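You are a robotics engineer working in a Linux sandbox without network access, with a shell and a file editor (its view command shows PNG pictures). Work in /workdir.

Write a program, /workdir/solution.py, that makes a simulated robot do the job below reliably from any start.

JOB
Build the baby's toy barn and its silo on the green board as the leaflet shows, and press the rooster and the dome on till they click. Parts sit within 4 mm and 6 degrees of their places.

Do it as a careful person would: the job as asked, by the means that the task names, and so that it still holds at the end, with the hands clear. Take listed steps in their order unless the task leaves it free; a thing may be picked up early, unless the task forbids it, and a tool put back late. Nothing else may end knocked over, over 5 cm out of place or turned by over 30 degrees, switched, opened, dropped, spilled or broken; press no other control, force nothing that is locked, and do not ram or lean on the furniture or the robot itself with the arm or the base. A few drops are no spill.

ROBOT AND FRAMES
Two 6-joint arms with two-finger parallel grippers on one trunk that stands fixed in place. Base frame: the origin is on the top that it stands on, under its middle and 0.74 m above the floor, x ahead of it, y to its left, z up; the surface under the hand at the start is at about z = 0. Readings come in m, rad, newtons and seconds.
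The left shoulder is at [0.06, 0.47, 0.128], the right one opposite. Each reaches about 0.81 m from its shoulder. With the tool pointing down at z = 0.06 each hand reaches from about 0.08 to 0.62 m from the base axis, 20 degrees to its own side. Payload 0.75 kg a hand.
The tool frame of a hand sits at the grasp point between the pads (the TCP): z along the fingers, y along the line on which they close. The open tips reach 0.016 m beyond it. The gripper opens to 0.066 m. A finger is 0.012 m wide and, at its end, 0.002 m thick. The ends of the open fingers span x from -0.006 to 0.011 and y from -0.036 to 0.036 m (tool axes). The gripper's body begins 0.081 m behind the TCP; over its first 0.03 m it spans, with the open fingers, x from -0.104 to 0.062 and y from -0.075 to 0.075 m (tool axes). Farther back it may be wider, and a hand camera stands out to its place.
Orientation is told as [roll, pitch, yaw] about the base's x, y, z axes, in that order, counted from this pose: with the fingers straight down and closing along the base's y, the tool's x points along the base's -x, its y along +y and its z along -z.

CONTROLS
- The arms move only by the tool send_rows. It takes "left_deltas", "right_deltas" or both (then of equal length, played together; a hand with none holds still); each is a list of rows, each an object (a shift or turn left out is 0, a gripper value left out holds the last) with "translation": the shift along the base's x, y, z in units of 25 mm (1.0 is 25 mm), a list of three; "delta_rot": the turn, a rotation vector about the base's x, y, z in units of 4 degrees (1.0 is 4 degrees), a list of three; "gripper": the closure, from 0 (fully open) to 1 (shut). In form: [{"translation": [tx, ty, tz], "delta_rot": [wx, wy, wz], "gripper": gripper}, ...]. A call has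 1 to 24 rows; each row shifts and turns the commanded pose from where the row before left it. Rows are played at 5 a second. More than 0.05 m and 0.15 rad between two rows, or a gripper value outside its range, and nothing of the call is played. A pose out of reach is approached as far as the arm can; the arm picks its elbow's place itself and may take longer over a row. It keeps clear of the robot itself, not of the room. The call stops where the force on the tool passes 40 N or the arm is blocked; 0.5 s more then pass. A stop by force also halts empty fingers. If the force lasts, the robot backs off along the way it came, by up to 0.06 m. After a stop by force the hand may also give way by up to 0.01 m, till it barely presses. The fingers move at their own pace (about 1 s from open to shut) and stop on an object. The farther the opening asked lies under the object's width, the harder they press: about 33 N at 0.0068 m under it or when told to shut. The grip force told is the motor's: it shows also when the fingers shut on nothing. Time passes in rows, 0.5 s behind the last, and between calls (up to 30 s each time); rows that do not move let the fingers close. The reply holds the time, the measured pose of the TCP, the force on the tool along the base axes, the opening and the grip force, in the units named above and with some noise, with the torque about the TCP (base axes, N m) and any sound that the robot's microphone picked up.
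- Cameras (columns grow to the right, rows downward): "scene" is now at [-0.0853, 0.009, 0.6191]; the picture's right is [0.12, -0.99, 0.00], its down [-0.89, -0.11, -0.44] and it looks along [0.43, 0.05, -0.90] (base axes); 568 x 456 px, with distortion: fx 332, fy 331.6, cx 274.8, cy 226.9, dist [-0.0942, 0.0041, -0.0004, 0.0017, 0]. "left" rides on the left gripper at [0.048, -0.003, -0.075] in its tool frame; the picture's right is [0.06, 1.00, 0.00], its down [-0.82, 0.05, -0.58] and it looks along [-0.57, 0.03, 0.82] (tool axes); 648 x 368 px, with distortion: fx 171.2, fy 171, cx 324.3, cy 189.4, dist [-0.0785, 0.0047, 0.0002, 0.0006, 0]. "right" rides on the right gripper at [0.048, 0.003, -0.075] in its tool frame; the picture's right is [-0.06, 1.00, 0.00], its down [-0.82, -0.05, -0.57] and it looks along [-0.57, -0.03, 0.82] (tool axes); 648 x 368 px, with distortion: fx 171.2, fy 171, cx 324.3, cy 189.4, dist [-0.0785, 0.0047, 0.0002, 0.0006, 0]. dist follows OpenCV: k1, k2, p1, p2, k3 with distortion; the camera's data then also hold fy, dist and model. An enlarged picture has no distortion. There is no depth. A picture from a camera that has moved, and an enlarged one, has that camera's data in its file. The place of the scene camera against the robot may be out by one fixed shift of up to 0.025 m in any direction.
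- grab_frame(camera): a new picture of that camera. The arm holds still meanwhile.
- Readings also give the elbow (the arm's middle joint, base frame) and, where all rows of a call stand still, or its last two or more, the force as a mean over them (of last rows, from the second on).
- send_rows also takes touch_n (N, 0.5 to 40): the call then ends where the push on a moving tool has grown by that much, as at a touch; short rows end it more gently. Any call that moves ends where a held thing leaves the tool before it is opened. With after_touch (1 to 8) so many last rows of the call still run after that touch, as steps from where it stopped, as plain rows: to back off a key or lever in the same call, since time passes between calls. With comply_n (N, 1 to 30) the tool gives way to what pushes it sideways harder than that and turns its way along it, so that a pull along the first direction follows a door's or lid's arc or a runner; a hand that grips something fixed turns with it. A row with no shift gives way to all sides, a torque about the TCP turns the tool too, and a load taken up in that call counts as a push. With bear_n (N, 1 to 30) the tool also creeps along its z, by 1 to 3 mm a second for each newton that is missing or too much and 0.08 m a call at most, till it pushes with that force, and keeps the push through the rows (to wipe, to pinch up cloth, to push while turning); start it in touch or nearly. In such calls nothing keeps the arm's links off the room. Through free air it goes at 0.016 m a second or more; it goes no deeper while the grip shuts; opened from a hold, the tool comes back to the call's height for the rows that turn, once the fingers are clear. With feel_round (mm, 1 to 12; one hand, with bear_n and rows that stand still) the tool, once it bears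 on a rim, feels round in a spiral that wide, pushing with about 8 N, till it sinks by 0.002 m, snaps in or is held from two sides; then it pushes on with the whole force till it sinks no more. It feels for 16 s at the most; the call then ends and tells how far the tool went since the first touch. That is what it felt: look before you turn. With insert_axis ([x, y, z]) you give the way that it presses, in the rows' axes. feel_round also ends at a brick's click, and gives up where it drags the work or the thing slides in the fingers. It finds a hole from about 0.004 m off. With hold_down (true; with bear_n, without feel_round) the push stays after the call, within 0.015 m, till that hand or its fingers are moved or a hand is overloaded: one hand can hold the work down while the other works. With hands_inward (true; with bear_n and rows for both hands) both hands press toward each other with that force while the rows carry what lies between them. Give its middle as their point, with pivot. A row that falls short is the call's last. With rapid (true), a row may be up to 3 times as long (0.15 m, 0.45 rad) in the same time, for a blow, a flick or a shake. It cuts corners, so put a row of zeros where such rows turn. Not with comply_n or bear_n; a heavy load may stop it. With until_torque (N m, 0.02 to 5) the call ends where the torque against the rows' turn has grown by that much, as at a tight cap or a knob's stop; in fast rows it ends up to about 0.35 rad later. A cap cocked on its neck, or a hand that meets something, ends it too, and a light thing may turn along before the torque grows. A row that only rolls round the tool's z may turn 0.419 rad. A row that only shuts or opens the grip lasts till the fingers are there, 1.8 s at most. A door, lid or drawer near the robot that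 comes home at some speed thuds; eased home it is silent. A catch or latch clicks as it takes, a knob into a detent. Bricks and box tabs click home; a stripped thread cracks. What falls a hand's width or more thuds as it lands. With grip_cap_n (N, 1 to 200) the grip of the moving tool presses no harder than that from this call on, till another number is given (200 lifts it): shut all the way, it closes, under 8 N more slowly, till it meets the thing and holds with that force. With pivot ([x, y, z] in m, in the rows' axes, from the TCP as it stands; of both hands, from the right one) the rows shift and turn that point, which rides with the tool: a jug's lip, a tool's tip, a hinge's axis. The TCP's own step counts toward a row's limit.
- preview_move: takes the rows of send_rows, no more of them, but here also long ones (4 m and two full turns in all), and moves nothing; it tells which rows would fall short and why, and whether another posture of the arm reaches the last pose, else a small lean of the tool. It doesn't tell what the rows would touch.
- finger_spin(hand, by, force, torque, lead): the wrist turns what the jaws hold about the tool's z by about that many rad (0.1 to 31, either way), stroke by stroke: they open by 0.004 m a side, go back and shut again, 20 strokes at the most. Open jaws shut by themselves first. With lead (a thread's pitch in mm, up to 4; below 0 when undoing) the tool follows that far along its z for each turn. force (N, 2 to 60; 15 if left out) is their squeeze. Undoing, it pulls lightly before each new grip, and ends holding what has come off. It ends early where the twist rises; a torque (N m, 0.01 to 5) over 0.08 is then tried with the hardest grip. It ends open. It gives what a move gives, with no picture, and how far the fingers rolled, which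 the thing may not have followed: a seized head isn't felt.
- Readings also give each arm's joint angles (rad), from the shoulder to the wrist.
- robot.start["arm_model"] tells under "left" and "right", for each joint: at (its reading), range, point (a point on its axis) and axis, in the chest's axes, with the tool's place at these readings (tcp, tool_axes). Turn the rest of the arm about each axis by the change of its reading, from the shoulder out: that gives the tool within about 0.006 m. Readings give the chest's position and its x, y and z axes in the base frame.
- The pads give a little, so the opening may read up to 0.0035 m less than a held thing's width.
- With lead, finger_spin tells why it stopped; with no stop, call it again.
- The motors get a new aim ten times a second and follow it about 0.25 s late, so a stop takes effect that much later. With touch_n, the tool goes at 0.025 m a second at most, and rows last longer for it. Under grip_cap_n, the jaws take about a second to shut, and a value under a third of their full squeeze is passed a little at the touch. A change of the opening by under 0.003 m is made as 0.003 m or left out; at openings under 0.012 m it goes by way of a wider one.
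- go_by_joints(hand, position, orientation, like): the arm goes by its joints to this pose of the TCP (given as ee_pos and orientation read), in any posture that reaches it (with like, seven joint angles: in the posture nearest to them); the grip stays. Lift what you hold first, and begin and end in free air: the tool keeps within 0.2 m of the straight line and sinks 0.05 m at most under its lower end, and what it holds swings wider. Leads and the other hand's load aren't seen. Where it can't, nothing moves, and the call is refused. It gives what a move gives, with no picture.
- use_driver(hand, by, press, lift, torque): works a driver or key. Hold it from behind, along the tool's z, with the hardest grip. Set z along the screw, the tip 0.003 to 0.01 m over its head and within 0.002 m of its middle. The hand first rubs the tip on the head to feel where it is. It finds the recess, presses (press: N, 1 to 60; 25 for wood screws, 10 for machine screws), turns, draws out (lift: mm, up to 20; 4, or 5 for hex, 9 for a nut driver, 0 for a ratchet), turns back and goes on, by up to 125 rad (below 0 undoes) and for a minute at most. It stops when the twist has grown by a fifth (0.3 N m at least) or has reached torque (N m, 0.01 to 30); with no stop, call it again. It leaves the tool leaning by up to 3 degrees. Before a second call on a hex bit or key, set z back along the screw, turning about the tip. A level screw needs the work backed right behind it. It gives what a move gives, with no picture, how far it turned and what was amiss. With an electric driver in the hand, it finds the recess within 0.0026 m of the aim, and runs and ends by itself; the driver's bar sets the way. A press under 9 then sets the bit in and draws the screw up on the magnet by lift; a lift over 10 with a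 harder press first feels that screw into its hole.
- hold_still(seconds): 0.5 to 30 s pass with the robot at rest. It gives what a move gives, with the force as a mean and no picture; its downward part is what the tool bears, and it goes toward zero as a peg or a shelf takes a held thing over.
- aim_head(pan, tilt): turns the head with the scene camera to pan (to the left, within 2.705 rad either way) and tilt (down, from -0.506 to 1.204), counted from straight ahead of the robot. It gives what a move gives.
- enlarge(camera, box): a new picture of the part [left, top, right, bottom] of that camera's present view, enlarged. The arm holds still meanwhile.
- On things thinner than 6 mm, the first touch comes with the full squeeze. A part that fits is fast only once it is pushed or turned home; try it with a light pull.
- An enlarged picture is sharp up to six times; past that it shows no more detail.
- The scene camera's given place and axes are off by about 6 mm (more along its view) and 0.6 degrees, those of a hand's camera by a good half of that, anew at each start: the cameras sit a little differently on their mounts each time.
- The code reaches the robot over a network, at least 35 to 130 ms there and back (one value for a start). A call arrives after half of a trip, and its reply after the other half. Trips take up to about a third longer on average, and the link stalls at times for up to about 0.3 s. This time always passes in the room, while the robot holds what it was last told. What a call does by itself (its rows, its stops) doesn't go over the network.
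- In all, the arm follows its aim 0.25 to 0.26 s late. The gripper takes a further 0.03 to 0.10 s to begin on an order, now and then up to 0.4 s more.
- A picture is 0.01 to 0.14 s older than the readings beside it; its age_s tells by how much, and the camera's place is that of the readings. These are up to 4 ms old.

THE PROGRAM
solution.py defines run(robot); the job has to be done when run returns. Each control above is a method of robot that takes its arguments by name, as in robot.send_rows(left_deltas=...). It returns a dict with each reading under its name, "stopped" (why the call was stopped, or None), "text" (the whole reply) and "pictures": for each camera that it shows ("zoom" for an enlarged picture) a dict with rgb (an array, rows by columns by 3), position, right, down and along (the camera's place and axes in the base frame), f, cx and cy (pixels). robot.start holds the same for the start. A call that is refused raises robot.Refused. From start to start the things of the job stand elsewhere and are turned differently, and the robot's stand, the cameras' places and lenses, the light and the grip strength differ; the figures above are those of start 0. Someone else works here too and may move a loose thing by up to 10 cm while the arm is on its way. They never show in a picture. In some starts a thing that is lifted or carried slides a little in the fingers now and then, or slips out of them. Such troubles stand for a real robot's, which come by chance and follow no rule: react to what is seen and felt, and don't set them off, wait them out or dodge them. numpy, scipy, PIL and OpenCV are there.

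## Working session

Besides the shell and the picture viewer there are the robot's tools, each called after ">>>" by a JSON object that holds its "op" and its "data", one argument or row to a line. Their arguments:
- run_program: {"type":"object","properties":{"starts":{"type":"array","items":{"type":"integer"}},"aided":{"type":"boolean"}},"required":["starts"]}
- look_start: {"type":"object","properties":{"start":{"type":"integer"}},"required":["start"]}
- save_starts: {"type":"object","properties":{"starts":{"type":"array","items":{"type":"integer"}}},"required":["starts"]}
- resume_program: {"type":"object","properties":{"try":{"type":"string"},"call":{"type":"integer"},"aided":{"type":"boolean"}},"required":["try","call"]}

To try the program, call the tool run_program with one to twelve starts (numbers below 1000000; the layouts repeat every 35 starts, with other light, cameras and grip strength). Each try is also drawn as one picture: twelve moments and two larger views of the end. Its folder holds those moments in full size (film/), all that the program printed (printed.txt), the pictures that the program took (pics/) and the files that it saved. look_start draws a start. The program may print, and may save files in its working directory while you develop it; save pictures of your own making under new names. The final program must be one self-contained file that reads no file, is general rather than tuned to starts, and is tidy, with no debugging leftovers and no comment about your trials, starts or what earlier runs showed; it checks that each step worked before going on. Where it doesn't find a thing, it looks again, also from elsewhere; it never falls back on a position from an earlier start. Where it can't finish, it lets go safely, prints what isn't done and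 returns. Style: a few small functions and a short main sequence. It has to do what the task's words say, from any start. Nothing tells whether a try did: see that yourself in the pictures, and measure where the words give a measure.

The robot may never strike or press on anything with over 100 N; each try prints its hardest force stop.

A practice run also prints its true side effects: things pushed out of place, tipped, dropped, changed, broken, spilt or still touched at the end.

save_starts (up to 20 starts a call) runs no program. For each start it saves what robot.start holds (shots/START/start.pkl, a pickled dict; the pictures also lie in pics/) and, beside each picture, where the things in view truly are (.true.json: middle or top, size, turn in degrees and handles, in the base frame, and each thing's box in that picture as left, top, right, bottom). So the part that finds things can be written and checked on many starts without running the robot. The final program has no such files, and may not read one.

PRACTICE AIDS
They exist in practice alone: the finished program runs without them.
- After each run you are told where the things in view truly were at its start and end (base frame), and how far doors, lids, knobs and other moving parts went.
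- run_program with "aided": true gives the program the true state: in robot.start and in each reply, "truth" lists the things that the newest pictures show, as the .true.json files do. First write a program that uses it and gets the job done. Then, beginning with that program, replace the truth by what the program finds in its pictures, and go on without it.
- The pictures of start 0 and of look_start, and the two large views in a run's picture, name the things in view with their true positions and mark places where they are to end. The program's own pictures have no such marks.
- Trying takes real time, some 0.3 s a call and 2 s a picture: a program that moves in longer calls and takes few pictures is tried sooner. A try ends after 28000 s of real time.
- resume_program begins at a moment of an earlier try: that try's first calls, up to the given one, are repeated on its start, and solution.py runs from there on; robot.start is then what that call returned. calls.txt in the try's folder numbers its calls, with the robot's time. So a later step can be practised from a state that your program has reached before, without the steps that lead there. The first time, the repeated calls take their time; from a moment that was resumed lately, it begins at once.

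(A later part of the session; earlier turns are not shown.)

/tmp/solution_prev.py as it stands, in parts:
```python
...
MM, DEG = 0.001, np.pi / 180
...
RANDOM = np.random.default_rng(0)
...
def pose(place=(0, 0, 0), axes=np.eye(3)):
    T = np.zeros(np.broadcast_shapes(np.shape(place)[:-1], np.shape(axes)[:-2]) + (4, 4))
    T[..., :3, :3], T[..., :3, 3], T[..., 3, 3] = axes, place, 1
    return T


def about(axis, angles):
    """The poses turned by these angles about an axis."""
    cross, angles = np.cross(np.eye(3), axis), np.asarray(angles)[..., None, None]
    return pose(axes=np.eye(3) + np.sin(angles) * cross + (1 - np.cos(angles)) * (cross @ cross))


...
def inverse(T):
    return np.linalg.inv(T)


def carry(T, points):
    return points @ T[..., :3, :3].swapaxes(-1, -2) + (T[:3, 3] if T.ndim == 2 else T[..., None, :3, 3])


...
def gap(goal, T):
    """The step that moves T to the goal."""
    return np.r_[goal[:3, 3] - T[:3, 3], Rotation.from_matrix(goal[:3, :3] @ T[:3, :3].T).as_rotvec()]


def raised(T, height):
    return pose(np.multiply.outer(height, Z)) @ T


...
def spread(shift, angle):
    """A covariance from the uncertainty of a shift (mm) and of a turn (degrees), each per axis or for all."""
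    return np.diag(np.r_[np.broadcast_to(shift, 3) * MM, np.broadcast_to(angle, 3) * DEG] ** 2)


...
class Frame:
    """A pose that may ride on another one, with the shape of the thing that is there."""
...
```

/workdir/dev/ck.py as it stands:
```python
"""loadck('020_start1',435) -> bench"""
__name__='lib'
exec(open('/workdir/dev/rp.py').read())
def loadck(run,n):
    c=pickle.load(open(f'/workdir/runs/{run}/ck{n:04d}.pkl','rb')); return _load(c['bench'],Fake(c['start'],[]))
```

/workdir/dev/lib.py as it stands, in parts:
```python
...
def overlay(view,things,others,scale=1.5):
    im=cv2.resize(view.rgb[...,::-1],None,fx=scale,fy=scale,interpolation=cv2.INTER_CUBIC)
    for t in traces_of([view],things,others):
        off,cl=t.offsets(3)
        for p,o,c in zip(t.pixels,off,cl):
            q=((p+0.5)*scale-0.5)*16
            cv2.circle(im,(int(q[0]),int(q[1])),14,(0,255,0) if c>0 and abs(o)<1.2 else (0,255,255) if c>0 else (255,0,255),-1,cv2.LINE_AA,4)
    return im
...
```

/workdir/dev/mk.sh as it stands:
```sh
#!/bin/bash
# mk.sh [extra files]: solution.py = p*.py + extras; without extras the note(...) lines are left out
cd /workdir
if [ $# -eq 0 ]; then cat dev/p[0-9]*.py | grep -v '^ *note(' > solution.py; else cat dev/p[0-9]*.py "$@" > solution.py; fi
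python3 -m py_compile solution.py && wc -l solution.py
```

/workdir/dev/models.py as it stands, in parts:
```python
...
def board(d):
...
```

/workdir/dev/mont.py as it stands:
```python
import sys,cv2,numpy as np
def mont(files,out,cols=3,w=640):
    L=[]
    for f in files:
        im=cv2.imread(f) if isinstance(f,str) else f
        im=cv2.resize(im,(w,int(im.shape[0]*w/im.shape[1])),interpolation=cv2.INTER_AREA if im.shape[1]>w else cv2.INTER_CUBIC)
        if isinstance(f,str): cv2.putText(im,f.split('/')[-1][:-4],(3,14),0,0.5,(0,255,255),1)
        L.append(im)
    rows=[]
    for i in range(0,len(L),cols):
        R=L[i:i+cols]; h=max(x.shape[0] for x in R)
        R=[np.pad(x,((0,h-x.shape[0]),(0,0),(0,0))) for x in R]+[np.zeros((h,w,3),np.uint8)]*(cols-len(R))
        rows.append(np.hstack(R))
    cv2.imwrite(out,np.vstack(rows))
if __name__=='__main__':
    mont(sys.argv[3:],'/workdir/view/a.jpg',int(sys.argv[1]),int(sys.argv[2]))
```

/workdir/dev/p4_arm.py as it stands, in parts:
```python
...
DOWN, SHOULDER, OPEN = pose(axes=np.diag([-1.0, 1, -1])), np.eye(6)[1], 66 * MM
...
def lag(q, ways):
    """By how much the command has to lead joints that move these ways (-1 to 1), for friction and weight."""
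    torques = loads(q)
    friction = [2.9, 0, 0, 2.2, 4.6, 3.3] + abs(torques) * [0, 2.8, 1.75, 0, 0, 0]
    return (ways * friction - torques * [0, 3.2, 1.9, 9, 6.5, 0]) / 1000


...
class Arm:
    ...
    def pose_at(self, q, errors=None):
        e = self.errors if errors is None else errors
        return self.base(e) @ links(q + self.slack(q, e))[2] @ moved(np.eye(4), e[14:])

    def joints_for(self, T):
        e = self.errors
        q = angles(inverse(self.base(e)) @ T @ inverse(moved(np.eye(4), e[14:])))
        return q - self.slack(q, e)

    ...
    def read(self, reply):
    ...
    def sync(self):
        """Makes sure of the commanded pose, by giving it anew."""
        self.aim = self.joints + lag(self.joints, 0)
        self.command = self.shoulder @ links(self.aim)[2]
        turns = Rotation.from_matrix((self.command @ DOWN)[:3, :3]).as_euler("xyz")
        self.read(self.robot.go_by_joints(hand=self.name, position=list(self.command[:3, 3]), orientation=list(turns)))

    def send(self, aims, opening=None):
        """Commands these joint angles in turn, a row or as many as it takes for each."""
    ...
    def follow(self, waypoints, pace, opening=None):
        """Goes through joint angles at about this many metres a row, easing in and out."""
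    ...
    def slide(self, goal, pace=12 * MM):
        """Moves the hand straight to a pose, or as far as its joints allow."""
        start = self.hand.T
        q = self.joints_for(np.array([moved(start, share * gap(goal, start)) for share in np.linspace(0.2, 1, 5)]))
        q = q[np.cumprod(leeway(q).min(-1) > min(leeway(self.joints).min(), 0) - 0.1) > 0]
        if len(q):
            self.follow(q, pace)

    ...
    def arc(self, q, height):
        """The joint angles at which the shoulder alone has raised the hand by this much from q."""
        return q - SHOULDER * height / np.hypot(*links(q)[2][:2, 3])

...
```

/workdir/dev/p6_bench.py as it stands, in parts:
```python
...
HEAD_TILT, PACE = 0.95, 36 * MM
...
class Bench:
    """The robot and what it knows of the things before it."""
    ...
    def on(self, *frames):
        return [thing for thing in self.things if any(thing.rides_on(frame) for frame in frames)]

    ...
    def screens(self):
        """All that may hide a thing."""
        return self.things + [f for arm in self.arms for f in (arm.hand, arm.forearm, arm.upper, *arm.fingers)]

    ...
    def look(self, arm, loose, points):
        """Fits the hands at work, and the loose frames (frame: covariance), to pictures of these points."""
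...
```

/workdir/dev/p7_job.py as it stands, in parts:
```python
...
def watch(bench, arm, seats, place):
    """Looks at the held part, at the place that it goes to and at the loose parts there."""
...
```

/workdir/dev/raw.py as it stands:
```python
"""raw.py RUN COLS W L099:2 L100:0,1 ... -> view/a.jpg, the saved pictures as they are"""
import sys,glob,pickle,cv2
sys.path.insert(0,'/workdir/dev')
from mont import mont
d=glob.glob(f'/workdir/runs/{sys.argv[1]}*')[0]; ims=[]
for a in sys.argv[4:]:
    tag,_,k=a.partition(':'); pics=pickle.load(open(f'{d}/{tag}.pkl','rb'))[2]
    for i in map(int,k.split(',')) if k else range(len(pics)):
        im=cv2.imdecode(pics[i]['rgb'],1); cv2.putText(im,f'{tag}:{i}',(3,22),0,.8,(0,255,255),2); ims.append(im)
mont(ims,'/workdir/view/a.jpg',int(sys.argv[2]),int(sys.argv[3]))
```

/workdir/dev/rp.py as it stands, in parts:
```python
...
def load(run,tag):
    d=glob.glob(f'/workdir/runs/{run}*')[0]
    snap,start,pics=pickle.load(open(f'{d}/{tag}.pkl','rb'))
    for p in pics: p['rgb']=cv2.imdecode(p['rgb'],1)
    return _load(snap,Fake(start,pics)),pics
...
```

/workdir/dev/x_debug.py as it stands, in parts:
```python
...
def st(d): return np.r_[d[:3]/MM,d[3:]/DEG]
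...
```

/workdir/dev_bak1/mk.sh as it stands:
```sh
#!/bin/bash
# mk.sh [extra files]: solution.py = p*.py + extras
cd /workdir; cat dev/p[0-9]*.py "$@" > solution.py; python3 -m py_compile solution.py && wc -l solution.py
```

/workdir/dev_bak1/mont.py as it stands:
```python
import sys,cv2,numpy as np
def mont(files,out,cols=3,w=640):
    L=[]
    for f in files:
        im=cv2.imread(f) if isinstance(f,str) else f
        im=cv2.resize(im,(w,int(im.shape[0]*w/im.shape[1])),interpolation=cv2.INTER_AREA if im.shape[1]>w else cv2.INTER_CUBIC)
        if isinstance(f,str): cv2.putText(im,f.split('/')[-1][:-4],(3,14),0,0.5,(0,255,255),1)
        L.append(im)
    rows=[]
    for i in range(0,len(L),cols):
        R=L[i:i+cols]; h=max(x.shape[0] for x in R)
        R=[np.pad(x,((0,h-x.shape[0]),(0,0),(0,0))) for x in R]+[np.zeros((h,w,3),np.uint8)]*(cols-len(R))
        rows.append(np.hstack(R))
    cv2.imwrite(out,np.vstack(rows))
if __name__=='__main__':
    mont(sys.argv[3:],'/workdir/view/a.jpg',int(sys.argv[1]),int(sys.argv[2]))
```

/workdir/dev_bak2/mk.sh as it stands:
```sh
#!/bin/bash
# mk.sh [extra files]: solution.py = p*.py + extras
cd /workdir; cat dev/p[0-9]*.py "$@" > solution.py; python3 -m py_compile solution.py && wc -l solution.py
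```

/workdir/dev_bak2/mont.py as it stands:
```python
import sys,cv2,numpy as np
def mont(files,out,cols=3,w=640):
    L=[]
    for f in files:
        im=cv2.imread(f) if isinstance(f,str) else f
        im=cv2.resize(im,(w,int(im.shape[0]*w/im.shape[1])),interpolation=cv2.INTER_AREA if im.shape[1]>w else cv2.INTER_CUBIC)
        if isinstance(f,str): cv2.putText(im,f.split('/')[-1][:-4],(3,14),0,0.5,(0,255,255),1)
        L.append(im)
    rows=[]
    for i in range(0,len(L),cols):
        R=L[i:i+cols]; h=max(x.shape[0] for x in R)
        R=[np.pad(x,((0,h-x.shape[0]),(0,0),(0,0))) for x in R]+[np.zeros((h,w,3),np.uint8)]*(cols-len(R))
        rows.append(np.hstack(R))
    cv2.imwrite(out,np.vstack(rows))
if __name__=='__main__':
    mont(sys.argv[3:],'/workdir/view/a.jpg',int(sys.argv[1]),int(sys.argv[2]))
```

View /workdir/view/a.jpg

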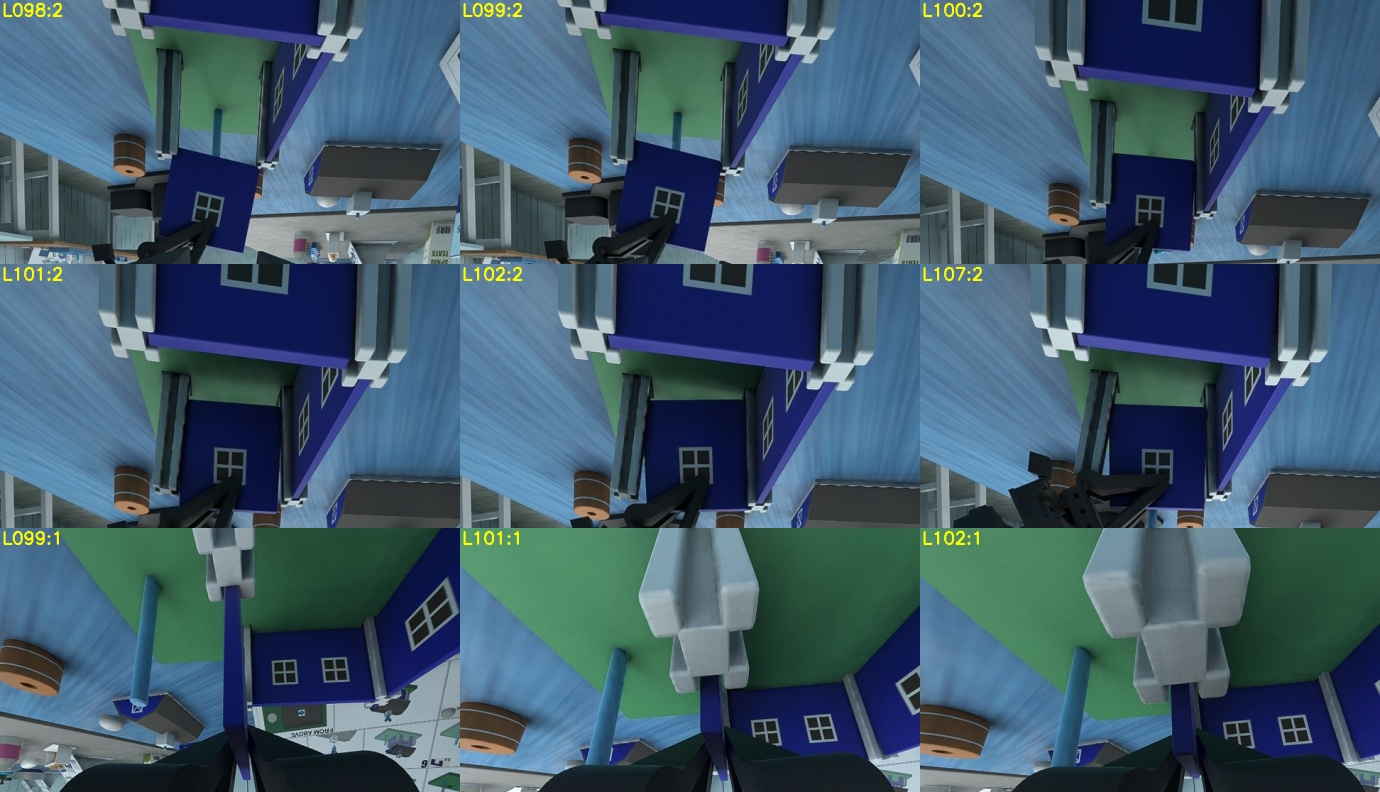

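```bash
cd /workdir; sed -i 's/im=cv2.imdecode(pics\[i\]\[.rgb.\],1);/im=cv2.imdecode(pics[i]["rgb"],1)[...,::-1].copy();/' dev/raw.py; cat > /tmp/r2.py <<'E'
exec(open('/workdir/dev/ck.py').read())
np.set_printoptions(precision=1)
ims=[]
for t in ('L099','L100','L101','L102'):
    b,pics=load('023_start61',t); arm,fs,cs,points=b.args; views=b.look(arm,dict(zip(fs,cs)),points)
    print(t,*[f'{f.name}{st(gap(inverse(b.board.world)@f.world,np.eye(4)))[:3]} up{(inverse(b.board.world)@f.world)[:2,2]/DEG}' for f in fs[1:]],'hand',carry(inverse(b.board.world),arm.hand.place)*1000)
    if t in('L101','L102'):
        im=overlay(views[2],b.on(*fs),b.screens(),2)[230:736,330:900]; ims.append(im)
cv2.imwrite('view/a.jpg',np.hstack(ims))
E
python3 /tmp/r2.py
```

```text
L099 end wall[30.4 -1.1 93.4] up[-2.6 -8.3] post[ 30.3 -48.2   8. ] up[-0.6 -1.5] post[30.2 47.9  8. ] up[-0.2  1.3] hand [ 26.8 -11.8 166.9]
L100 end wall[29.8 -1.6 59.1] up[-0.5  0.5] post[ 30.1 -48.1   8. ] up[-0.7 -0.5] post[30.2 48.   8. ] up[-0.4  1.6] hand [ 29.   -1.3 134. ]
L101 end wall[30.1 -4.2 32.6] up[-0.5  2. ] post[ 30.1 -48.3   8.1] up[-0.5 -4.1] post[30.2 48.   8. ] up[-0.4  1.5] hand [ 29.1  -1.9 108. ]
L102 end wall[30.2 -4.  28.1] up[-1.   5.6] post[ 30.  -48.3   8.1] up[-0.9 -5. ] post[30.1 48.2  8.1] up[-0.7  4.2] hand [ 28.4   1.5 103. ]
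```

View /workdir/view/a.jpg

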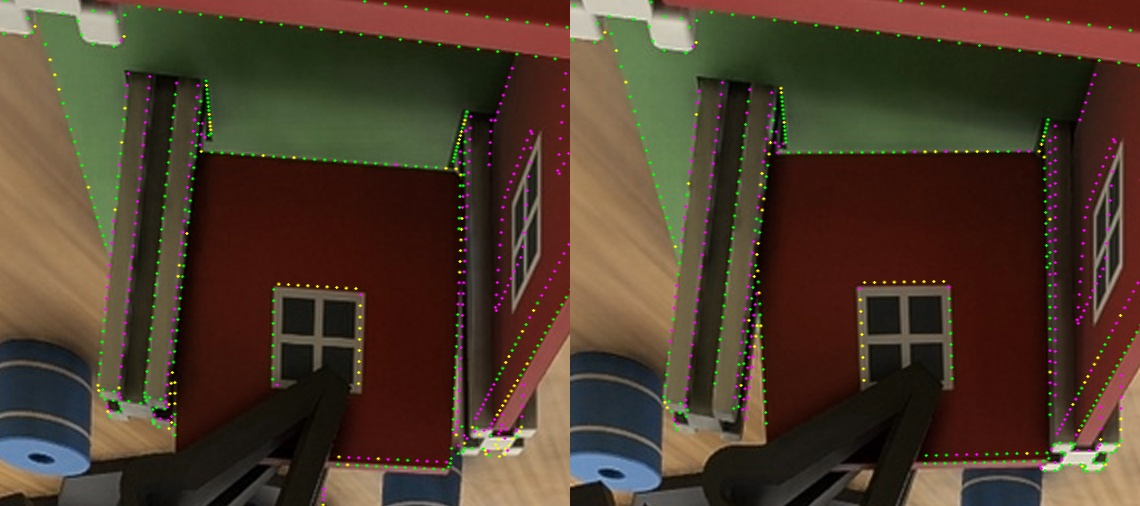

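```bash
cd /workdir; f=runs/023_start69/log.txt; n=$(grep -n 'STOPPED' $f | head -1 | cut -d: -f1); sed -n "$((n-12)),$((n+1))p" $f | cut -c1-200; echo ...; sed -n "$((n+2)),400p" $f | grep -E '====|Mishap|LEG|PLACED|^S|sunk' | head -36 | cut -c1-130
```

```text
     settle 3 x2.0 z-5.5 x3.3 x1.2
L111 c552 t706 l hand[0.1 -0.3 -0.4 0.1 0.1 0. ] obs[-0.3 0.1 0.  0. -0.  0. ] board[-0.2 0.  0.2 0. -0. -0. ]0.97/58,0.89/55,0.90/271 door [-0.1 -0. -0.2 0.1 -0. -0.1]0.89/96,0.58/177,0.98/142 post[-
   miss [ 0.8 -0.4 -1.7  0.3 -0.5  0.3]
     settle 7 y-1.9 x1.6 x2.4 y-1.3 z-5.1 z-2.4 x1.4 x-1.1
L112 c562 t715 l hand[-0.1 0.4 0.3 -0. -0.1 -0.1] obs[0.1 -0.  0.2 -0.  0. -0. ] board[0.1 0.  0.1 0.  0. -0. ]0.71/69,0.59/59,0.90/258 door [6.8 0.2 3. -0.2 6.8 0. ]0.98/101,0.72/152,0.89/149 post[0.
   miss [-22.5  -6.8   1.1   0.1   7.1  -0.3]
     settle 8 y-6.8 y8.0 y6.1 y5.8 x3.3 x1.5 z-3.0 y1.8 z1.0
L113 c574 t727 l hand[-0.1 -0.5 -0.8 -0.1 0.  0. ] obs[-0.2 -0.1 -0.2 -0. -0. -0.1] board[0.1 0.4 0. -0.1 0.1 -0. ]0.94/47,0.95/40,0.87/271 door [13.2 0.3 3.1 -0.2 12.9 -0.2]0.95/111,0.70/162,0.73/182
   miss [-42.2  -8.2  -3.   -0.3  10.6  -0.4]
     settle 3 x-26.8 x-8.6 x-2.6 b0.9
L114 c581 t734 l hand[-0.6 0.1 0.6 -0.  0.1 0.1] obs[-0.1 0.  0. -0.  0. -0. ] board[0.  0.1 0.1 0.  0. -0.1]0.82/40,0.91/74,0.88/231 door [35.7 -1.1 -7.5 0.8 32.3 -0.5]0.96/134,0.77/115,0.79/149 post
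   miss [-123.4  -24.4   -2.5   -2.3   31.    -0.2]
  STOPPED c596 t753.6 stopped in row 2 (left hand): the force on the tool passed its limit at 40 N (the readings are from after the stop); the commanded pose is now the measured one | left_ee_pos: [0.
Mishap: the left arm was stopped: stopped in row 2 (left hand): the force on the tool passed its limit at 40 N (the readings are from after the stop); the commanded pose is now the measured one
...
==== RECOVER call 596 t754
S115 c615 post False [ 4.8 46.4  1.4] yaw 115.8 up 1.00 pics 4 None
S116 c620 post True [229.8 -50.4   6.1] yaw 82.6 up 1.00 pics 3 None
==== STEP 4 post call 622 t775
LEG post left cost 4.0 spot False axis [-0.  -0.2 -1. ] [ 0.   3.3 85.4]
   sunk [ 0.2 -3.1 -0.3 -2.6  0.2 -0. ] F [-0.6  5.7  4.8]
   sunk [ 0.3 -3.5 -0.3 -4.5 -0.1  0.2] F [ 3.4 -0.9 13.2]
   sunk [ 0.5 -3.6 -0.4 -4.8  0.5  0.1] F [1.6 1.7 4.6]
   sunk [ 7.6  4.   0.1 -1.2  0.6  0.1] F [-2.3  8.3 13.3]
   sunk [ 6.9  3.3  0.2 -0.4  1.3  0.3] F [-1.   4.1  9.5]
   sunk [ 6.1  4.9  0.2 -0.2  0.9  0.1] F [-2.9  6.5  3. ]
Mishap: the post did not go in
==== RECOVER call 915 t1060
S150 c936 door wall False [ 772.1 -532.     3. ] yaw -90.0 up 0.00 pics 4 None
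S151 c937 end wall True [386.9  16.3   1.6] yaw 73.7 up 1.00 pics 1 None
S152 c943 door wall False [ 772.1 -558.8    8.1] yaw -98.8 up -0.01 pics 4 None
S153 c949 door wall False [319.5  40.4   1.6] yaw -72.2 up 1.00 pics 4 None
S154 c955 door wall True [ 673.8 -595.8    5.5] yaw 81.3 up 0.00 pics 4 right
==== STEP 4 post call 957 t1092
LEG post left cost 0.1 spot False axis [-0.  -0.2 -1. ] [-0.  -1.6 86.4]
   sunk [ 0.   0.3 -4.8  0.3  0.1 -0.1] F [ 0.  -0.5  2.2]
PLACED post [ -0.2  -0.8  -0.8  -0.2  -0.1 -90.8]
==== STEP 7 end wall call 1012 t1162
LEG end wall right cost 1.1 spot False axis [ 0.2  0.  -1. ] [ 1.8  0.  73.5]
Mishap: the end wall is not where it was
==== RECOVER call 1016 t1172
==== STEP 7 end wall call 1032 t1183
LEG end wall left cost 1.4 spot False axis [-0.2  0.  -1. ] [ 3.1  0.  72.4]
Mishap: the end wall is not where it was
==== RECOVER call 1035 t1188
==== STEP 7 end wall call 1051 t1199
LEG end wall left cost 1.5 spot False axis [-0.2  0.  -1. ] [-1.8  0.  73.5]
Mishap: the end wall is not where it was
==== RECOVER call 1054 t1204
==== STEP 7 end wall call 1070 t1216
LEG end wall right cost 1.7 spot False axis [ 0.2 -0.  -1. ] [-3.1  0.  72.4]
```

```bash
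cd /workdir; awk '/STEP 10/{f=1} f' runs/023_start65/log.txt | grep -v settle | head -26 | cut -c1-190
```

```text
==== STEP 10 rooster call 530 t640
LEG rooster right cost 7.6 spot False axis [-0.  -1.  -0.1] [ 0.  11.2  4.7]
L112 c534 t652 r hand[-0.1 -0.6 -0.8 -0.1 0.2 0.1] roost[-1.3 1.1 2.7 0.4 -0.2 -0. ]0.88/233,0.76/178
L113 c537 t654 r hand[-0.3 0.1 -0.1 0.1 -0.1 0.1] roost[0. -0.1 0.1 -0. -0.  0.1]0.89/177,0.81/186
L114 c542 t660 r hand[0.2 -0.1 0.3 0. -0.  0. ] roost[0.3 -0.2 -0.2 0.1 0.9 -0.4]0.64/53,0.74/176
HANDOVER direct inf pass 3.1
L115 c546 t670 r hand[0.2 0.9 0.7 0. 0.1 0. ] roost[-1.3 0.1 3.8 -0.1 -1.4 0.4]0.36/203,0.57/172
L116 c550 t676 l hand[0.9 1.1 1.2 -0.1 0.  0.2] obs[-0.2 -0. -0.9 -0.1 0.2 -0.1] roost[-1.6 0.4 -2.9 -0.3 -5.6 0.9]0.39/181,0.50/156,0.34/156
Mishap: the rooster is not where it was
==== RECOVER call 550 t676
==== STEP 10 rooster call 564 t694
L117 c565 t694 r hand[-0.3 0.1 1.4 -0. -0.2 -0.1] roost[2.1 -0.1 2.6 0.1 5.7 0.1]0.64/174
HANDOVER direct inf pass 3.1
L118 c569 t703 r hand[-0.4 -0.2 -0.7 0.1 0.  0.1] roost[-1.1 -0.2 1.6 0.2 -5.8 -0.3]0.37/180,0.59/162
L119 c573 t709 l hand[-0.8 -0.1 0.3 -0. -0.1 0.1] obs[-0.6 0.8 1.4 0.1 -0.2 0.2] roost[0.7 -0.1 -2.2 -0. -3.7 -0.2]0.35/176,0.45/159,0.68/144
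L120 c577 t714 l hand[0.1 -0.  0.1 -0.  0.  0.1] obs[-0.1 0.4 0.3 0.1 -0.1 0. ] roost[0.1 -0. -0.1 -0.  0.8 -0.1]0.32/139,0.52/169,0.63/134
  STOPPED c579 t720.1 stopped in row 1 (right hand): the held thing left the tool; the commanded pose is now the measured one | left_ee_pos: [0.2715, 0.0082, 0.3417] left_contact_force: [-1.
Mishap: the left arm was stopped: stopped in row 1 (right hand): the held thing left the tool; the commanded pose is now the measured one
==== RECOVER call 579 t720
S121 c593 rooster False [0. 0. 0.] yaw 0.0 up 1.00 pics 0 None
S122 c595 rooster False [0. 0. 0.] yaw 0.0 up 1.00 pics 0 None
S123 c597 rooster False [0. 0. 0.] yaw 0.0 up 1.00 pics 0 None
S124 c599 rooster False [0. 0. 0.] yaw 0.0 up 1.00 pics 0 right
S125 c601 rooster False [0. 0. 0.] yaw 0.0 up 1.00 pics 0 right
S126 c603 rooster False [0. 0. 0.] yaw 0.0 up 1.00 pics 0 right
S127 c605 rooster False [0. 0. 0.] yaw 0.0 up 1.00 pics 0 right
```

```bash
cd /workdir
f=runs/023_start69/log.txt; n=$(grep -n 'STOPPED' $f | head -1 | cut -d: -f1); sed -n "$((n-30)),$((n-9))p" $f | grep -vE '^L' | cut -c1-150; python3 dev/raw.py 023_start69 3 440 L111:2 L112:2 L113:2 L111:1 L112:1 L113:1; cp view/a.jpg view/b.jpg; python3 dev/raw.py 023_start65 3 440 L116 L120
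```

```text
     settle 14 z-7.2 z-9.1 y-2.1 x3.1 x3.2 z-8.1 z5.7 y2.7 y4.6 y3.5 z4.4 z2.9 z4.4 y-2.6 z-1.1
   miss [1.2 0.4 0.4 0.3 0.3 0.2]
     settle 6 y1.7 z-1.8 y-1.8 z-2.8 y-2.9 z2.2 x1.1
   miss [ 0.7 -0.2 -0.9  0.1  0.4  0.2]
   sunk [-0.1  0.3 -8.6  0.4 -0.2  0.1] F [-4.3 12.7 -3.8]
   miss [ 2.4 -0.   0.   0.5 -0.7 -0.2]
     settle 16 x3.0 y-4.1 y3.7 z-3.2 y2.7 y-1.5 y2.5 z1.8 y1.0 z2.8 z4.2 y-1.1 y-1.7 z-2.0 z-3.8 z-4.0 z-4.5
   miss [-0.5 -0.2 -6.8  0.5 -0.2  1. ]
     settle 0 y-0.9
   miss [ 0.4 -0.2 -0.1  0.1  0.1  0.6]
   sunk [-0.5 -0.5 -0.1 -0.   0.2  0.5] F [ 1.5 -2.8  3.7]
   miss [ 1.6  0.1  2.1  0.1 -0.4  0.2]
     settle 3 x2.0 z-5.5 x3.3 x1.2
   miss [ 0.8 -0.4 -1.7  0.3 -0.5  0.3]
     settle 7 y-1.9 x1.6 x2.4 y-1.3 z-5.1 z-2.4 x1.4 x-1.1
```

View /workdir/view/b.jpg

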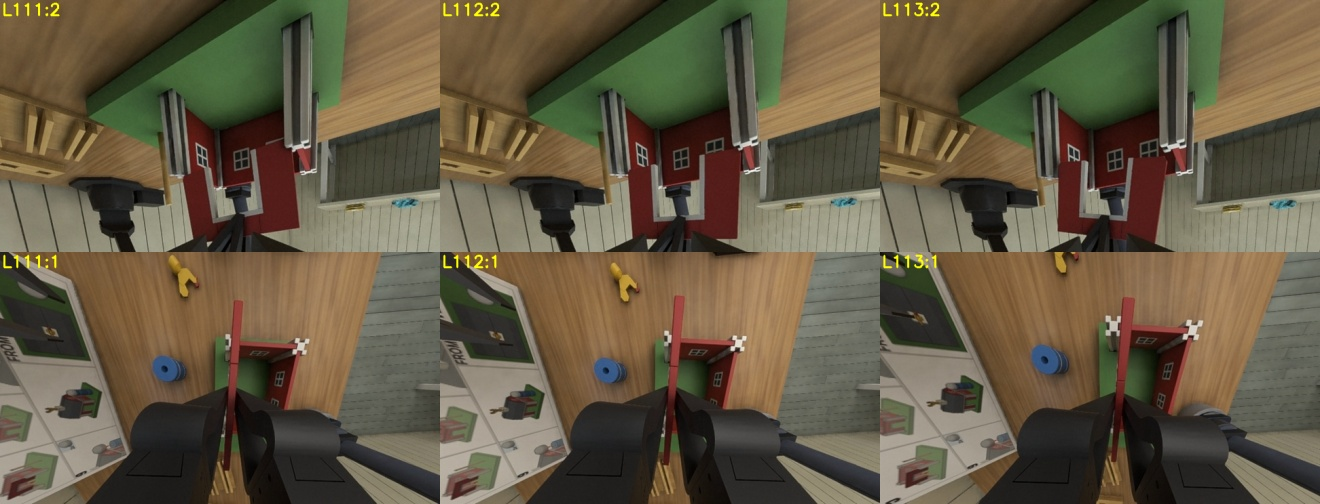

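View /workdir/view/a.jpg

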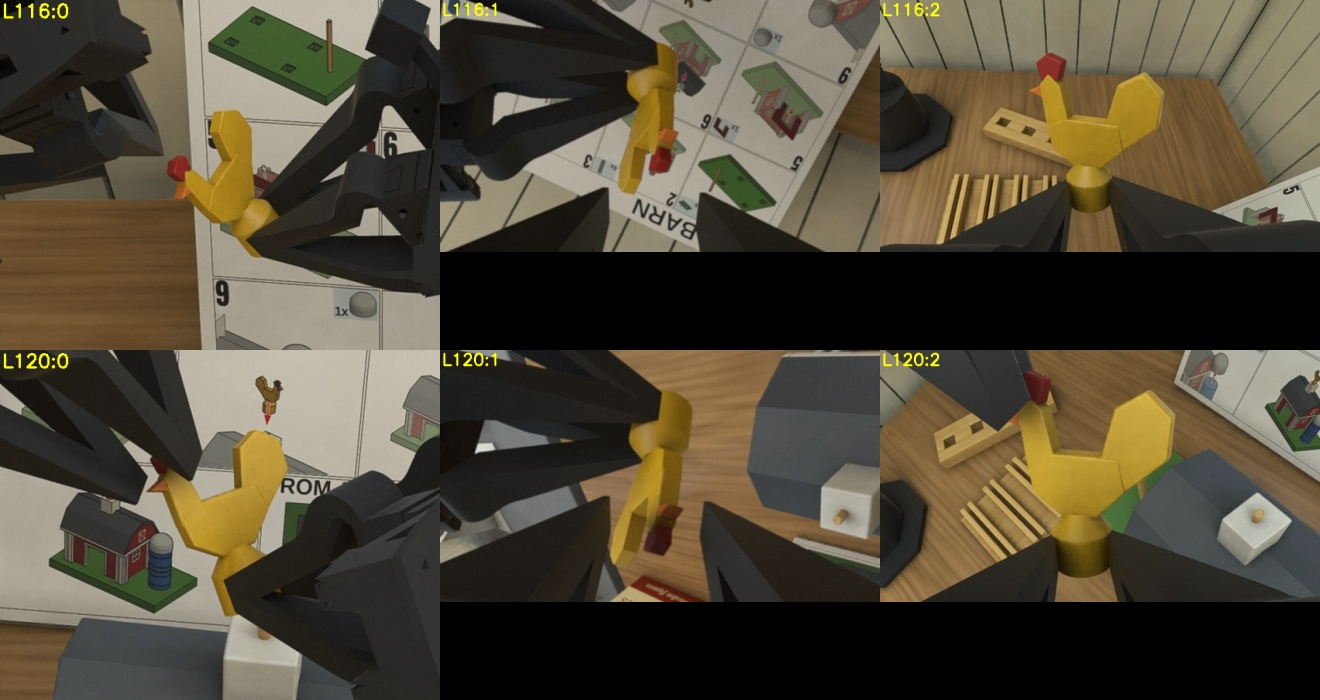

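```bash
cd /workdir
cat > dev/stat.py <<'E'
import sys,glob,re,numpy as np
for d in sorted(glob.glob(f'/workdir/runs/{sys.argv[1]}*')):
    L=open(d+'/log.txt').read().split('\n'); S=[l.split() for l in L if l.startswith('     settle')]
    n=np.array([int(s[1]) for s in S]); z=[max([abs(float(t[1:])) for t in s[3:] if t[0]=='z'] or [0]) for s in S]
    sunk=[float(re.findall(r'-?[0-9.]+',l)[2]) for l in L if l.startswith('   sunk')]
    print(d[-11:],'settles',len(S),'mean %.1f'%n.mean(),'maxed',(n>=16).sum(),'z>3:',sum(v>3 for v in z),'z>5:',sum(v>5 for v in z),'sinks',len(sunk),'missed',sum(v>-2.5 for v in sunk))
E
python3 dev/stat.py 023; python3 dev/stat.py 020; cat dev/x_pulse.py
```

```text
/023_start1 settles 42 mean 2.0 maxed 0 z>3: 1 z>5: 0 sinks 17 missed 0
023_start42 settles 37 mean 2.3 maxed 0 z>3: 0 z>5: 0 sinks 17 missed 0
023_start48 settles 48 mean 1.3 maxed 0 z>3: 1 z>5: 1 sinks 17 missed 0
023_start49 settles 44 mean 1.8 maxed 0 z>3: 0 z>5: 0 sinks 17 missed 0
023_start51 settles 40 mean 1.8 maxed 0 z>3: 0 z>5: 0 sinks 17 missed 0
023_start56 settles 37 mean 1.5 maxed 0 z>3: 1 z>5: 0 sinks 18 missed 1
023_start59 settles 44 mean 2.1 maxed 0 z>3: 1 z>5: 0 sinks 18 missed 0
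023_start60 settles 48 mean 1.9 maxed 0 z>3: 1 z>5: 0 sinks 19 missed 2
023_start61 settles 35 mean 2.7 maxed 0 z>3: 3 z>5: 2 sinks 10 missed 0
023_start65 settles 30 mean 2.5 maxed 1 z>3: 2 z>5: 2 sinks 13 missed 0
023_start66 settles 50 mean 2.2 maxed 0 z>3: 2 z>5: 0 sinks 18 missed 1
023_start69 settles 65 mean 4.5 maxed 4 z>3: 6 z>5: 3 sinks 19 missed 7
/020_start1 settles 42 mean 3.5 maxed 0 z>3: 10 z>5: 10 sinks 13 missed 0
/020_start2 settles 42 mean 2.2 maxed 0 z>3: 1 z>5: 0 sinks 19 missed 2
/020_start4 settles 41 mean 3.8 maxed 2 z>3: 4 z>5: 2 sinks 18 missed 1
/020_start9 settles 42 mean 2.1 maxed 0 z>3: 0 z>5: 0 sinks 18 missed 1


def run(robot):
    global DAMP,PULSE
    np.set_printoptions(precision=1,suppress=True,linewidth=200)
    a=Arm(robot,'left'); b=Arm(robot,'right'); b.sync(); a.sync()
    b.follow([b.home],40*MM); a.follow([a.home],40*MM)
    key=Frame(pose((.04,0,.075)),a.hand); n=[0]; send=a.send; tr=[]
    def counted(*x,**k): n[0]+=1; send(*x,**k); tr.append(key.place.copy())
    a.send=counted
    for p,yaw,tilt in (((.3,.12,.22),-20,0),((.28,-.06,.22),-40,30)):
        T=pose(p)@about(Z,yaw*DEG)@about(Y,-tilt*DEG)@DOWN; q=a.joints_for(T); a.follow([q],35*MM)
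        for DAMP,PULSE in ((300,1),(300,0.3),(600,1)):
          for k in range(5):
            T2=pose(RANDOM.normal(0,.01,3))@T; a.slide(raised(T2,.02)); a.slide(T2); goal=T2@key.T; n[0]=0; del tr[:-1]
            ok=a.settle(goal,key,np.diag(1/np.r_[.35*MM,.35*MM,1.5*MM,.01,.01,.01])); c=n[0]
            errs=' '.join('%.1f'%(np.linalg.norm((t-goal[:3,3])[:2])*1000) for t in tr)
            q0=a.joints.copy(); k0=key.place.copy(); park=a.aim.copy()
            a.send([park+SHOULDER*(lag(q0,1)-lag(q0,0)+x) for x in (.008,.014)])
            print(DAMP,PULSE,ok,c,'drop',(key.place-k0)*1000,'bias',a.bias*1000,errs)
```

```bash
cd /workdir; cat > dev/x_pulse.py <<'E'

def settle2(self, goal, frame, shift, angle, tries, V):
    weights = np.linalg.inv(np.sqrt(spread(shift, angle))) @ block_diag(goal[:3, :3].T, goal[:3, :3].T)
    zeal=np.ones(6)*V.get('z0',1); log=[]
    for n in range(tries):
        miss = weights @ gap(goal, frame.world)
        ride = inverse(self.hand.T) @ frame.world
        slopes = weights @ np.array([gap(self.pose_at(self.joints + 1e-4 * e) @ ride, frame.world) for e in np.eye(6)]).T * 1e4
        step = np.linalg.solve(slopes.T @ slopes + np.diag([9, 9, 9, 4, 4, 2]) * 1e4, slopes.T @ miss)
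        if abs(slopes @ step).max() < 1: break
        q0=self.joints; q = q0 + step
        rest=lag(q,0)
        pulse = zeal*(lag(q, np.tanh(step / V.get('soft',0.0008)))-rest + np.clip(0.7 * step, -0.006, 0.006))
        self.send(q + self.bias + rest + [pulse, 0*pulse])
        log.append((q0,step,pulse,self.bias.copy(),self.joints-q0,gap(inverse(goal)@frame.world,np.eye(4))))
        over=(self.joints-q)*np.sign(step)
        if V.get('adapt'): zeal=np.clip(zeal*np.where(over>0.0008+0.5*abs(step),0.65,np.where((over<-0.7*abs(step))&(abs(step)>0.0006),1.2,1)),0.2,1.6)
        self.bias += V.get('k',0.3) * np.clip(q - self.joints, -0.01, 0.01)
    return log

def run(robot):
    import pickle
    b=Bench(robot); a,o=b.arms
    for x in b.arms: x.sync(); x.follow([x.arc(x.joints,0.1),x.home],PACE,20*MM)
    key=Frame(pose((.06,0,.08)),a.hand); out=[]
    VS=[{},dict(adapt=1),dict(adapt=1,k=0.15),dict(adapt=1,z0=0.7,k=0.3),dict(adapt=1,z0=0.7,k=0.15,soft=0.0004)]
    for p,yaw,tilt in (((.2,-.07,.25),-90,12),((.3,-.05,.25),-40,30),((.3,.12,.25),-20,0),((.25,-.1,.25),-70,36)):
        T=pose(p)@about(Z,yaw*DEG)@about(Y,-tilt*DEG)@DOWN; a.follow([a.joints_for(T)],PACE)
        for k in range(6):
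          for i,V in enumerate(VS):
            T2=pose(RANDOM.normal(0,.008,3))@T; a.slide(raised(T2,.025)); a.slide(T2,6*MM); goal=T2@key.T
            for again in range(2):
                out.append((p,i,settle2(a,goal,key,(0.8,0.22,1.5),(1.5,1.5,.6),16,V)))
                goal=goal@pose(RANDOM.normal(0,.0006,3))
    pickle.dump(out,open('pulse.pkl','wb'))
E
dev/mk.sh dev/x_pulse.py
```

```text
1849 solution.py
```

>>> {"op": "run_program", "data": {
  "starts": [69,4],
  "aided": true
}}

```text
start 69: the program ran to its end; ended at 1568 s after 1372 calls; force stops 0; side effects: none; picture: runs/024_start69/film.png
truly, at the start (base frame, m): barn board middle [0.172, -0.076, 0.065], turned 83.0 degrees; window wall middle [0.394, 0.187, 0.05], turned -82.0 degrees; end wall middle [0.344, 0.18, 0.05], turned -82.0 degrees; end wall middle [0.295, 0.174, 0.05], turned -82.0 degrees; door wall middle [0.245, 0.167, 0.05], turned -82.0 degrees; corner post middle [0.253, 0.372, 0.055], turned -101.0 degrees; corner post middle [0.308, 0.361, 0.055], turned -101.0 degrees; corner post middle [0.363, 0.35, 0.055], turned -101.0 degrees; corner post middle [0.417, 0.339, 0.055], turned -101.0 degrees; barn roof middle [0.363, -0.478, 0.049], turned 1.0 degrees; silo drum middle [0.195, -0.414, 0.024], turned 56.0 degrees; silo drum middle [0.341, -0.171, 0.024], turned 116.0 degrees; rooster vane middle [0.287, -0.335, 0.006], turned -139.0 degrees; silo dome middle [0.522, -0.458, 0.017], turned -140.0 degrees; slotted stand middle [0.319, 0.177, 0.011], turned -82.0 degrees; barn leaflet middle [0.619, -0.148, 0.133], turned -95.0 degrees
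truly, at the end (base frame, m): barn board middle [0.172, -0.076, 0.065], turned 83.0 degrees; window wall middle [0.394, 0.187, 0.05], turned -82.0 degrees; end wall middle [0.344, 0.18, 0.05], turned -82.0 degrees; end wall middle [0.295, 0.174, 0.05], turned -82.0 degrees; door wall middle [0.245, 0.167, 0.05], turned -82.0 degrees; corner post middle [0.253, 0.372, 0.055], turned -101.0 degrees; corner post middle [0.308, 0.361, 0.055], turned -101.0 degrees; corner post middle [0.363, 0.35, 0.055], turned -101.0 degrees; corner post middle [0.417, 0.339, 0.055], turned -101.0 degrees; barn roof middle [0.363, -0.478, 0.049], turned 1.0 degrees; silo drum middle [0.195, -0.414, 0.024], turned 56.0 degrees; silo drum middle [0.341, -0.171, 0.024], turned 116.0 degrees; rooster vane middle [0.287, -0.335, 0.006], turned -139.0 degrees; silo dome middle [0.522, -0.458, 0.017], turned -140.0 degrees; slotted stand middle [0.319, 0.177, 0.011], turned -82.0 degrees; barn leaflet middle [0.619, -0.148, 0.133], turned -95.0 degrees

start 4: the program ran to its end; ended at 1325 s after 1164 calls; force stops 0; side effects: none; picture: runs/024_start4/film.png
truly, at the start (base frame, m): barn board middle [0.296, -0.036, 0.065], turned 2.0 degrees; window wall middle [0.278, 0.246, 0.05], turned -65.0 degrees; end wall middle [0.232, 0.225, 0.05], turned -65.0 degrees; end wall middle [0.187, 0.204, 0.05], turned -65.0 degrees; door wall middle [0.142, 0.183, 0.05], turned -65.0 degrees; corner post middle [0.391, 0.412, 0.055], turned -121.0 degrees; corner post middle [0.439, 0.384, 0.055], turned -121.0 degrees; corner post middle [0.488, 0.355, 0.055], turned -121.0 degrees; corner post middle [0.536, 0.327, 0.055], turned -121.0 degrees; barn roof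 middle [0.37, -0.239, 0.049], turned -77.0 degrees; silo drum middle [0.2, -0.194, 0.024], turned 22.0 degrees; silo drum middle [0.153, -0.364, 0.024], turned -1.0 degrees; rooster vane middle [0.233, -0.282, 0.006], turned -39.0 degrees; silo dome middle [0.416, -0.443, 0.017], turned -53.0 degrees; slotted stand middle [0.21, 0.214, 0.011], turned -65.0 degrees; post holder middle [0.464, 0.369, 0.01], turned -121.0 degrees
truly, at the end (base frame, m): barn board middle [0.296, -0.036, 0.065], turned 2.0 degrees; window wall middle [0.278, 0.246, 0.05], turned -65.0 degrees; end wall middle [0.232, 0.225, 0.05], turned -65.0 degrees; end wall middle [0.187, 0.204, 0.05], turned -65.0 degrees; door wall middle [0.142, 0.183, 0.05], turned -65.0 degrees; corner post middle [0.391, 0.412, 0.055], turned -121.0 degrees; corner post middle [0.439, 0.384, 0.055], turned -121.0 degrees; corner post middle [0.488, 0.355, 0.055], turned -121.0 degrees; corner post middle [0.536, 0.327, 0.055], turned -121.0 degrees; barn roof middle [0.37, -0.239, 0.049], turned -77.0 degrees; silo drum middle [0.2, -0.194, 0.024], turned 22.0 degrees; silo drum middle [0.153, -0.364, 0.024], turned -1.0 degrees; rooster vane middle [0.233, -0.282, 0.006], turned -39.0 degrees; silo dome middle [0.416, -0.443, 0.017], turned -53.0 degrees; barn leaflet middle [0.597, -0.046, 0.133], turned -83.0 degrees; slotted stand middle [0.21, 0.214, 0.011], turned -65.0 degrees
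```

```bash
cd /workdir; cat > /tmp/p.py <<'E'
import pickle,numpy as np
np.set_printoptions(precision=1,suppress=True,linewidth=200)
for s in (69,4):
    O=pickle.load(open(f'runs/024_start{s}/pulse.pkl','rb'))
    for v in range(5):
        L=[l for p,i,l in O if i==v]; n=np.array([len(l) for l in L]); z=np.array([max([abs(e[5][2]) for e in l] or [0]) for l in L])*1000
        y=np.array([abs(l[-1][5][1]) for l in L if l])*1000
        print(s,v,'mean %.1f max %d maxed %d'%(n.mean(),n.max(),(n==16).sum()),'z>3',(z>3).sum(),'z>5',(z>5).sum(),'zmax %.1f'%z.max(),'y rms %.2f'%np.sqrt((y**2).mean()))
O=pickle.load(open('runs/024_start69/pulse.pkl','rb'))
l=max([l for p,i,l in O if i==0],key=len)
for q,step,pulse,bias,d,e in l[:9]: print(step*1000,bias*1000,d*1000,e[:3]*1000)
E
python3 /tmp/p.py
```

```text
69 0 mean 4.2 max 14 maxed 0 z>3 10 z>5 9 zmax 13.4 y rms 0.11
69 1 mean 4.4 max 16 maxed 4 z>3 8 z>5 7 zmax 18.5 y rms 0.16
69 2 mean 4.6 max 16 maxed 4 z>3 8 z>5 6 zmax 12.7 y rms 0.18
69 3 mean 5.8 max 16 maxed 4 z>3 15 z>5 11 zmax 17.5 y rms 0.24
69 4 mean 5.0 max 16 maxed 3 z>3 16 z>5 10 zmax 15.9 y rms 0.17
4 0 mean 3.1 max 16 maxed 1 z>3 12 z>5 7 zmax 17.2 y rms 0.14
4 1 mean 3.7 max 16 maxed 3 z>3 8 z>5 8 zmax 21.9 y rms 0.16
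4 2 mean 3.2 max 16 maxed 3 z>3 9 z>5 5 zmax 11.3 y rms 0.17
4 3 mean 4.7 max 16 maxed 5 z>3 16 z>5 11 zmax 23.2 y rms 0.25
4 4 mean 4.9 max 16 maxed 3 z>3 17 z>5 12 zmax 15.2 y rms 0.15
[-1.  -1.9 -0.1 -1.2  3.2 -1.1] [-0.5 -6.4 15.7 -0.9 -7.9 -1.9] [ 0.2 -7.3 -3.2 -1.9  5.8  1.3] [-0.5  0.5 -2.7]
[-0.4  2.6  1.5 -0.6  0.1 -1. ] [-0.9 -4.8 16.6 -0.7 -8.6 -2.6] [-0.6 -0.1  3.2  0.8 -2.3 -2.2] [-0.4  0.3 -1.9]
[-0.3  1.8  1.1 -0.3  0.2 -0.3] [-0.8 -4.  16.1 -1.2 -7.9 -2.2] [ 0.6  4.9  6.7 -0.9 -7.1  1.1] [-0.5  0.6  2.5]
[-0.5 -2.5 -0.5 -0.6  2.7 -0.7] [-1.1 -4.9 14.4 -1.  -5.7 -2.6] [-0.5  2.6 -2.5  0.6  1.8 -0.4] [-0.4  0.5  3.2]
[-0.4 -3.  -0.8 -0.5  2.7 -0.7] [-1.1 -6.4 15.  -1.3 -5.4 -2.7] [ -0.   -0.8 -24.   -0.1  17.5  -1.5] [-1.1  0.3 -4. ]
[-0.2  3.8  2.3 -0.2  0.6 -0.2] [-1.2 -7.1 18.  -1.5 -8.4 -2.5] [ -0.2   5.  -11.6  -1.1  12.1   1.2] [-0.1 -0.3 -4.9]
[ 0.2  4.7  1.9  0.2 -2.4 -0.3] [ -1.2  -7.4  21.   -1.2 -11.4  -2.9] [ -0.1   5.9 -11.   -0.3   4.1  -0.5] [-1.  -0.2 -4.8]
[ 0.3  4.6  2.5  0.3 -0.3 -0.4] [ -1.1  -7.8  24.   -1.  -13.4  -2.9] [ 0.4  3.1 -5.3 -1.1  2.5  0. ] [-1.3 -0.1 -4.6]
[ 0.4  4.5  2.6  0.4  0.4 -0.4] [ -1.1  -7.4  26.3  -0.6 -14.2  -3. ] [ 0.3  7.7  7.5  2.1 -3.4 -2.4] [0.3 0.3 1.2]
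```

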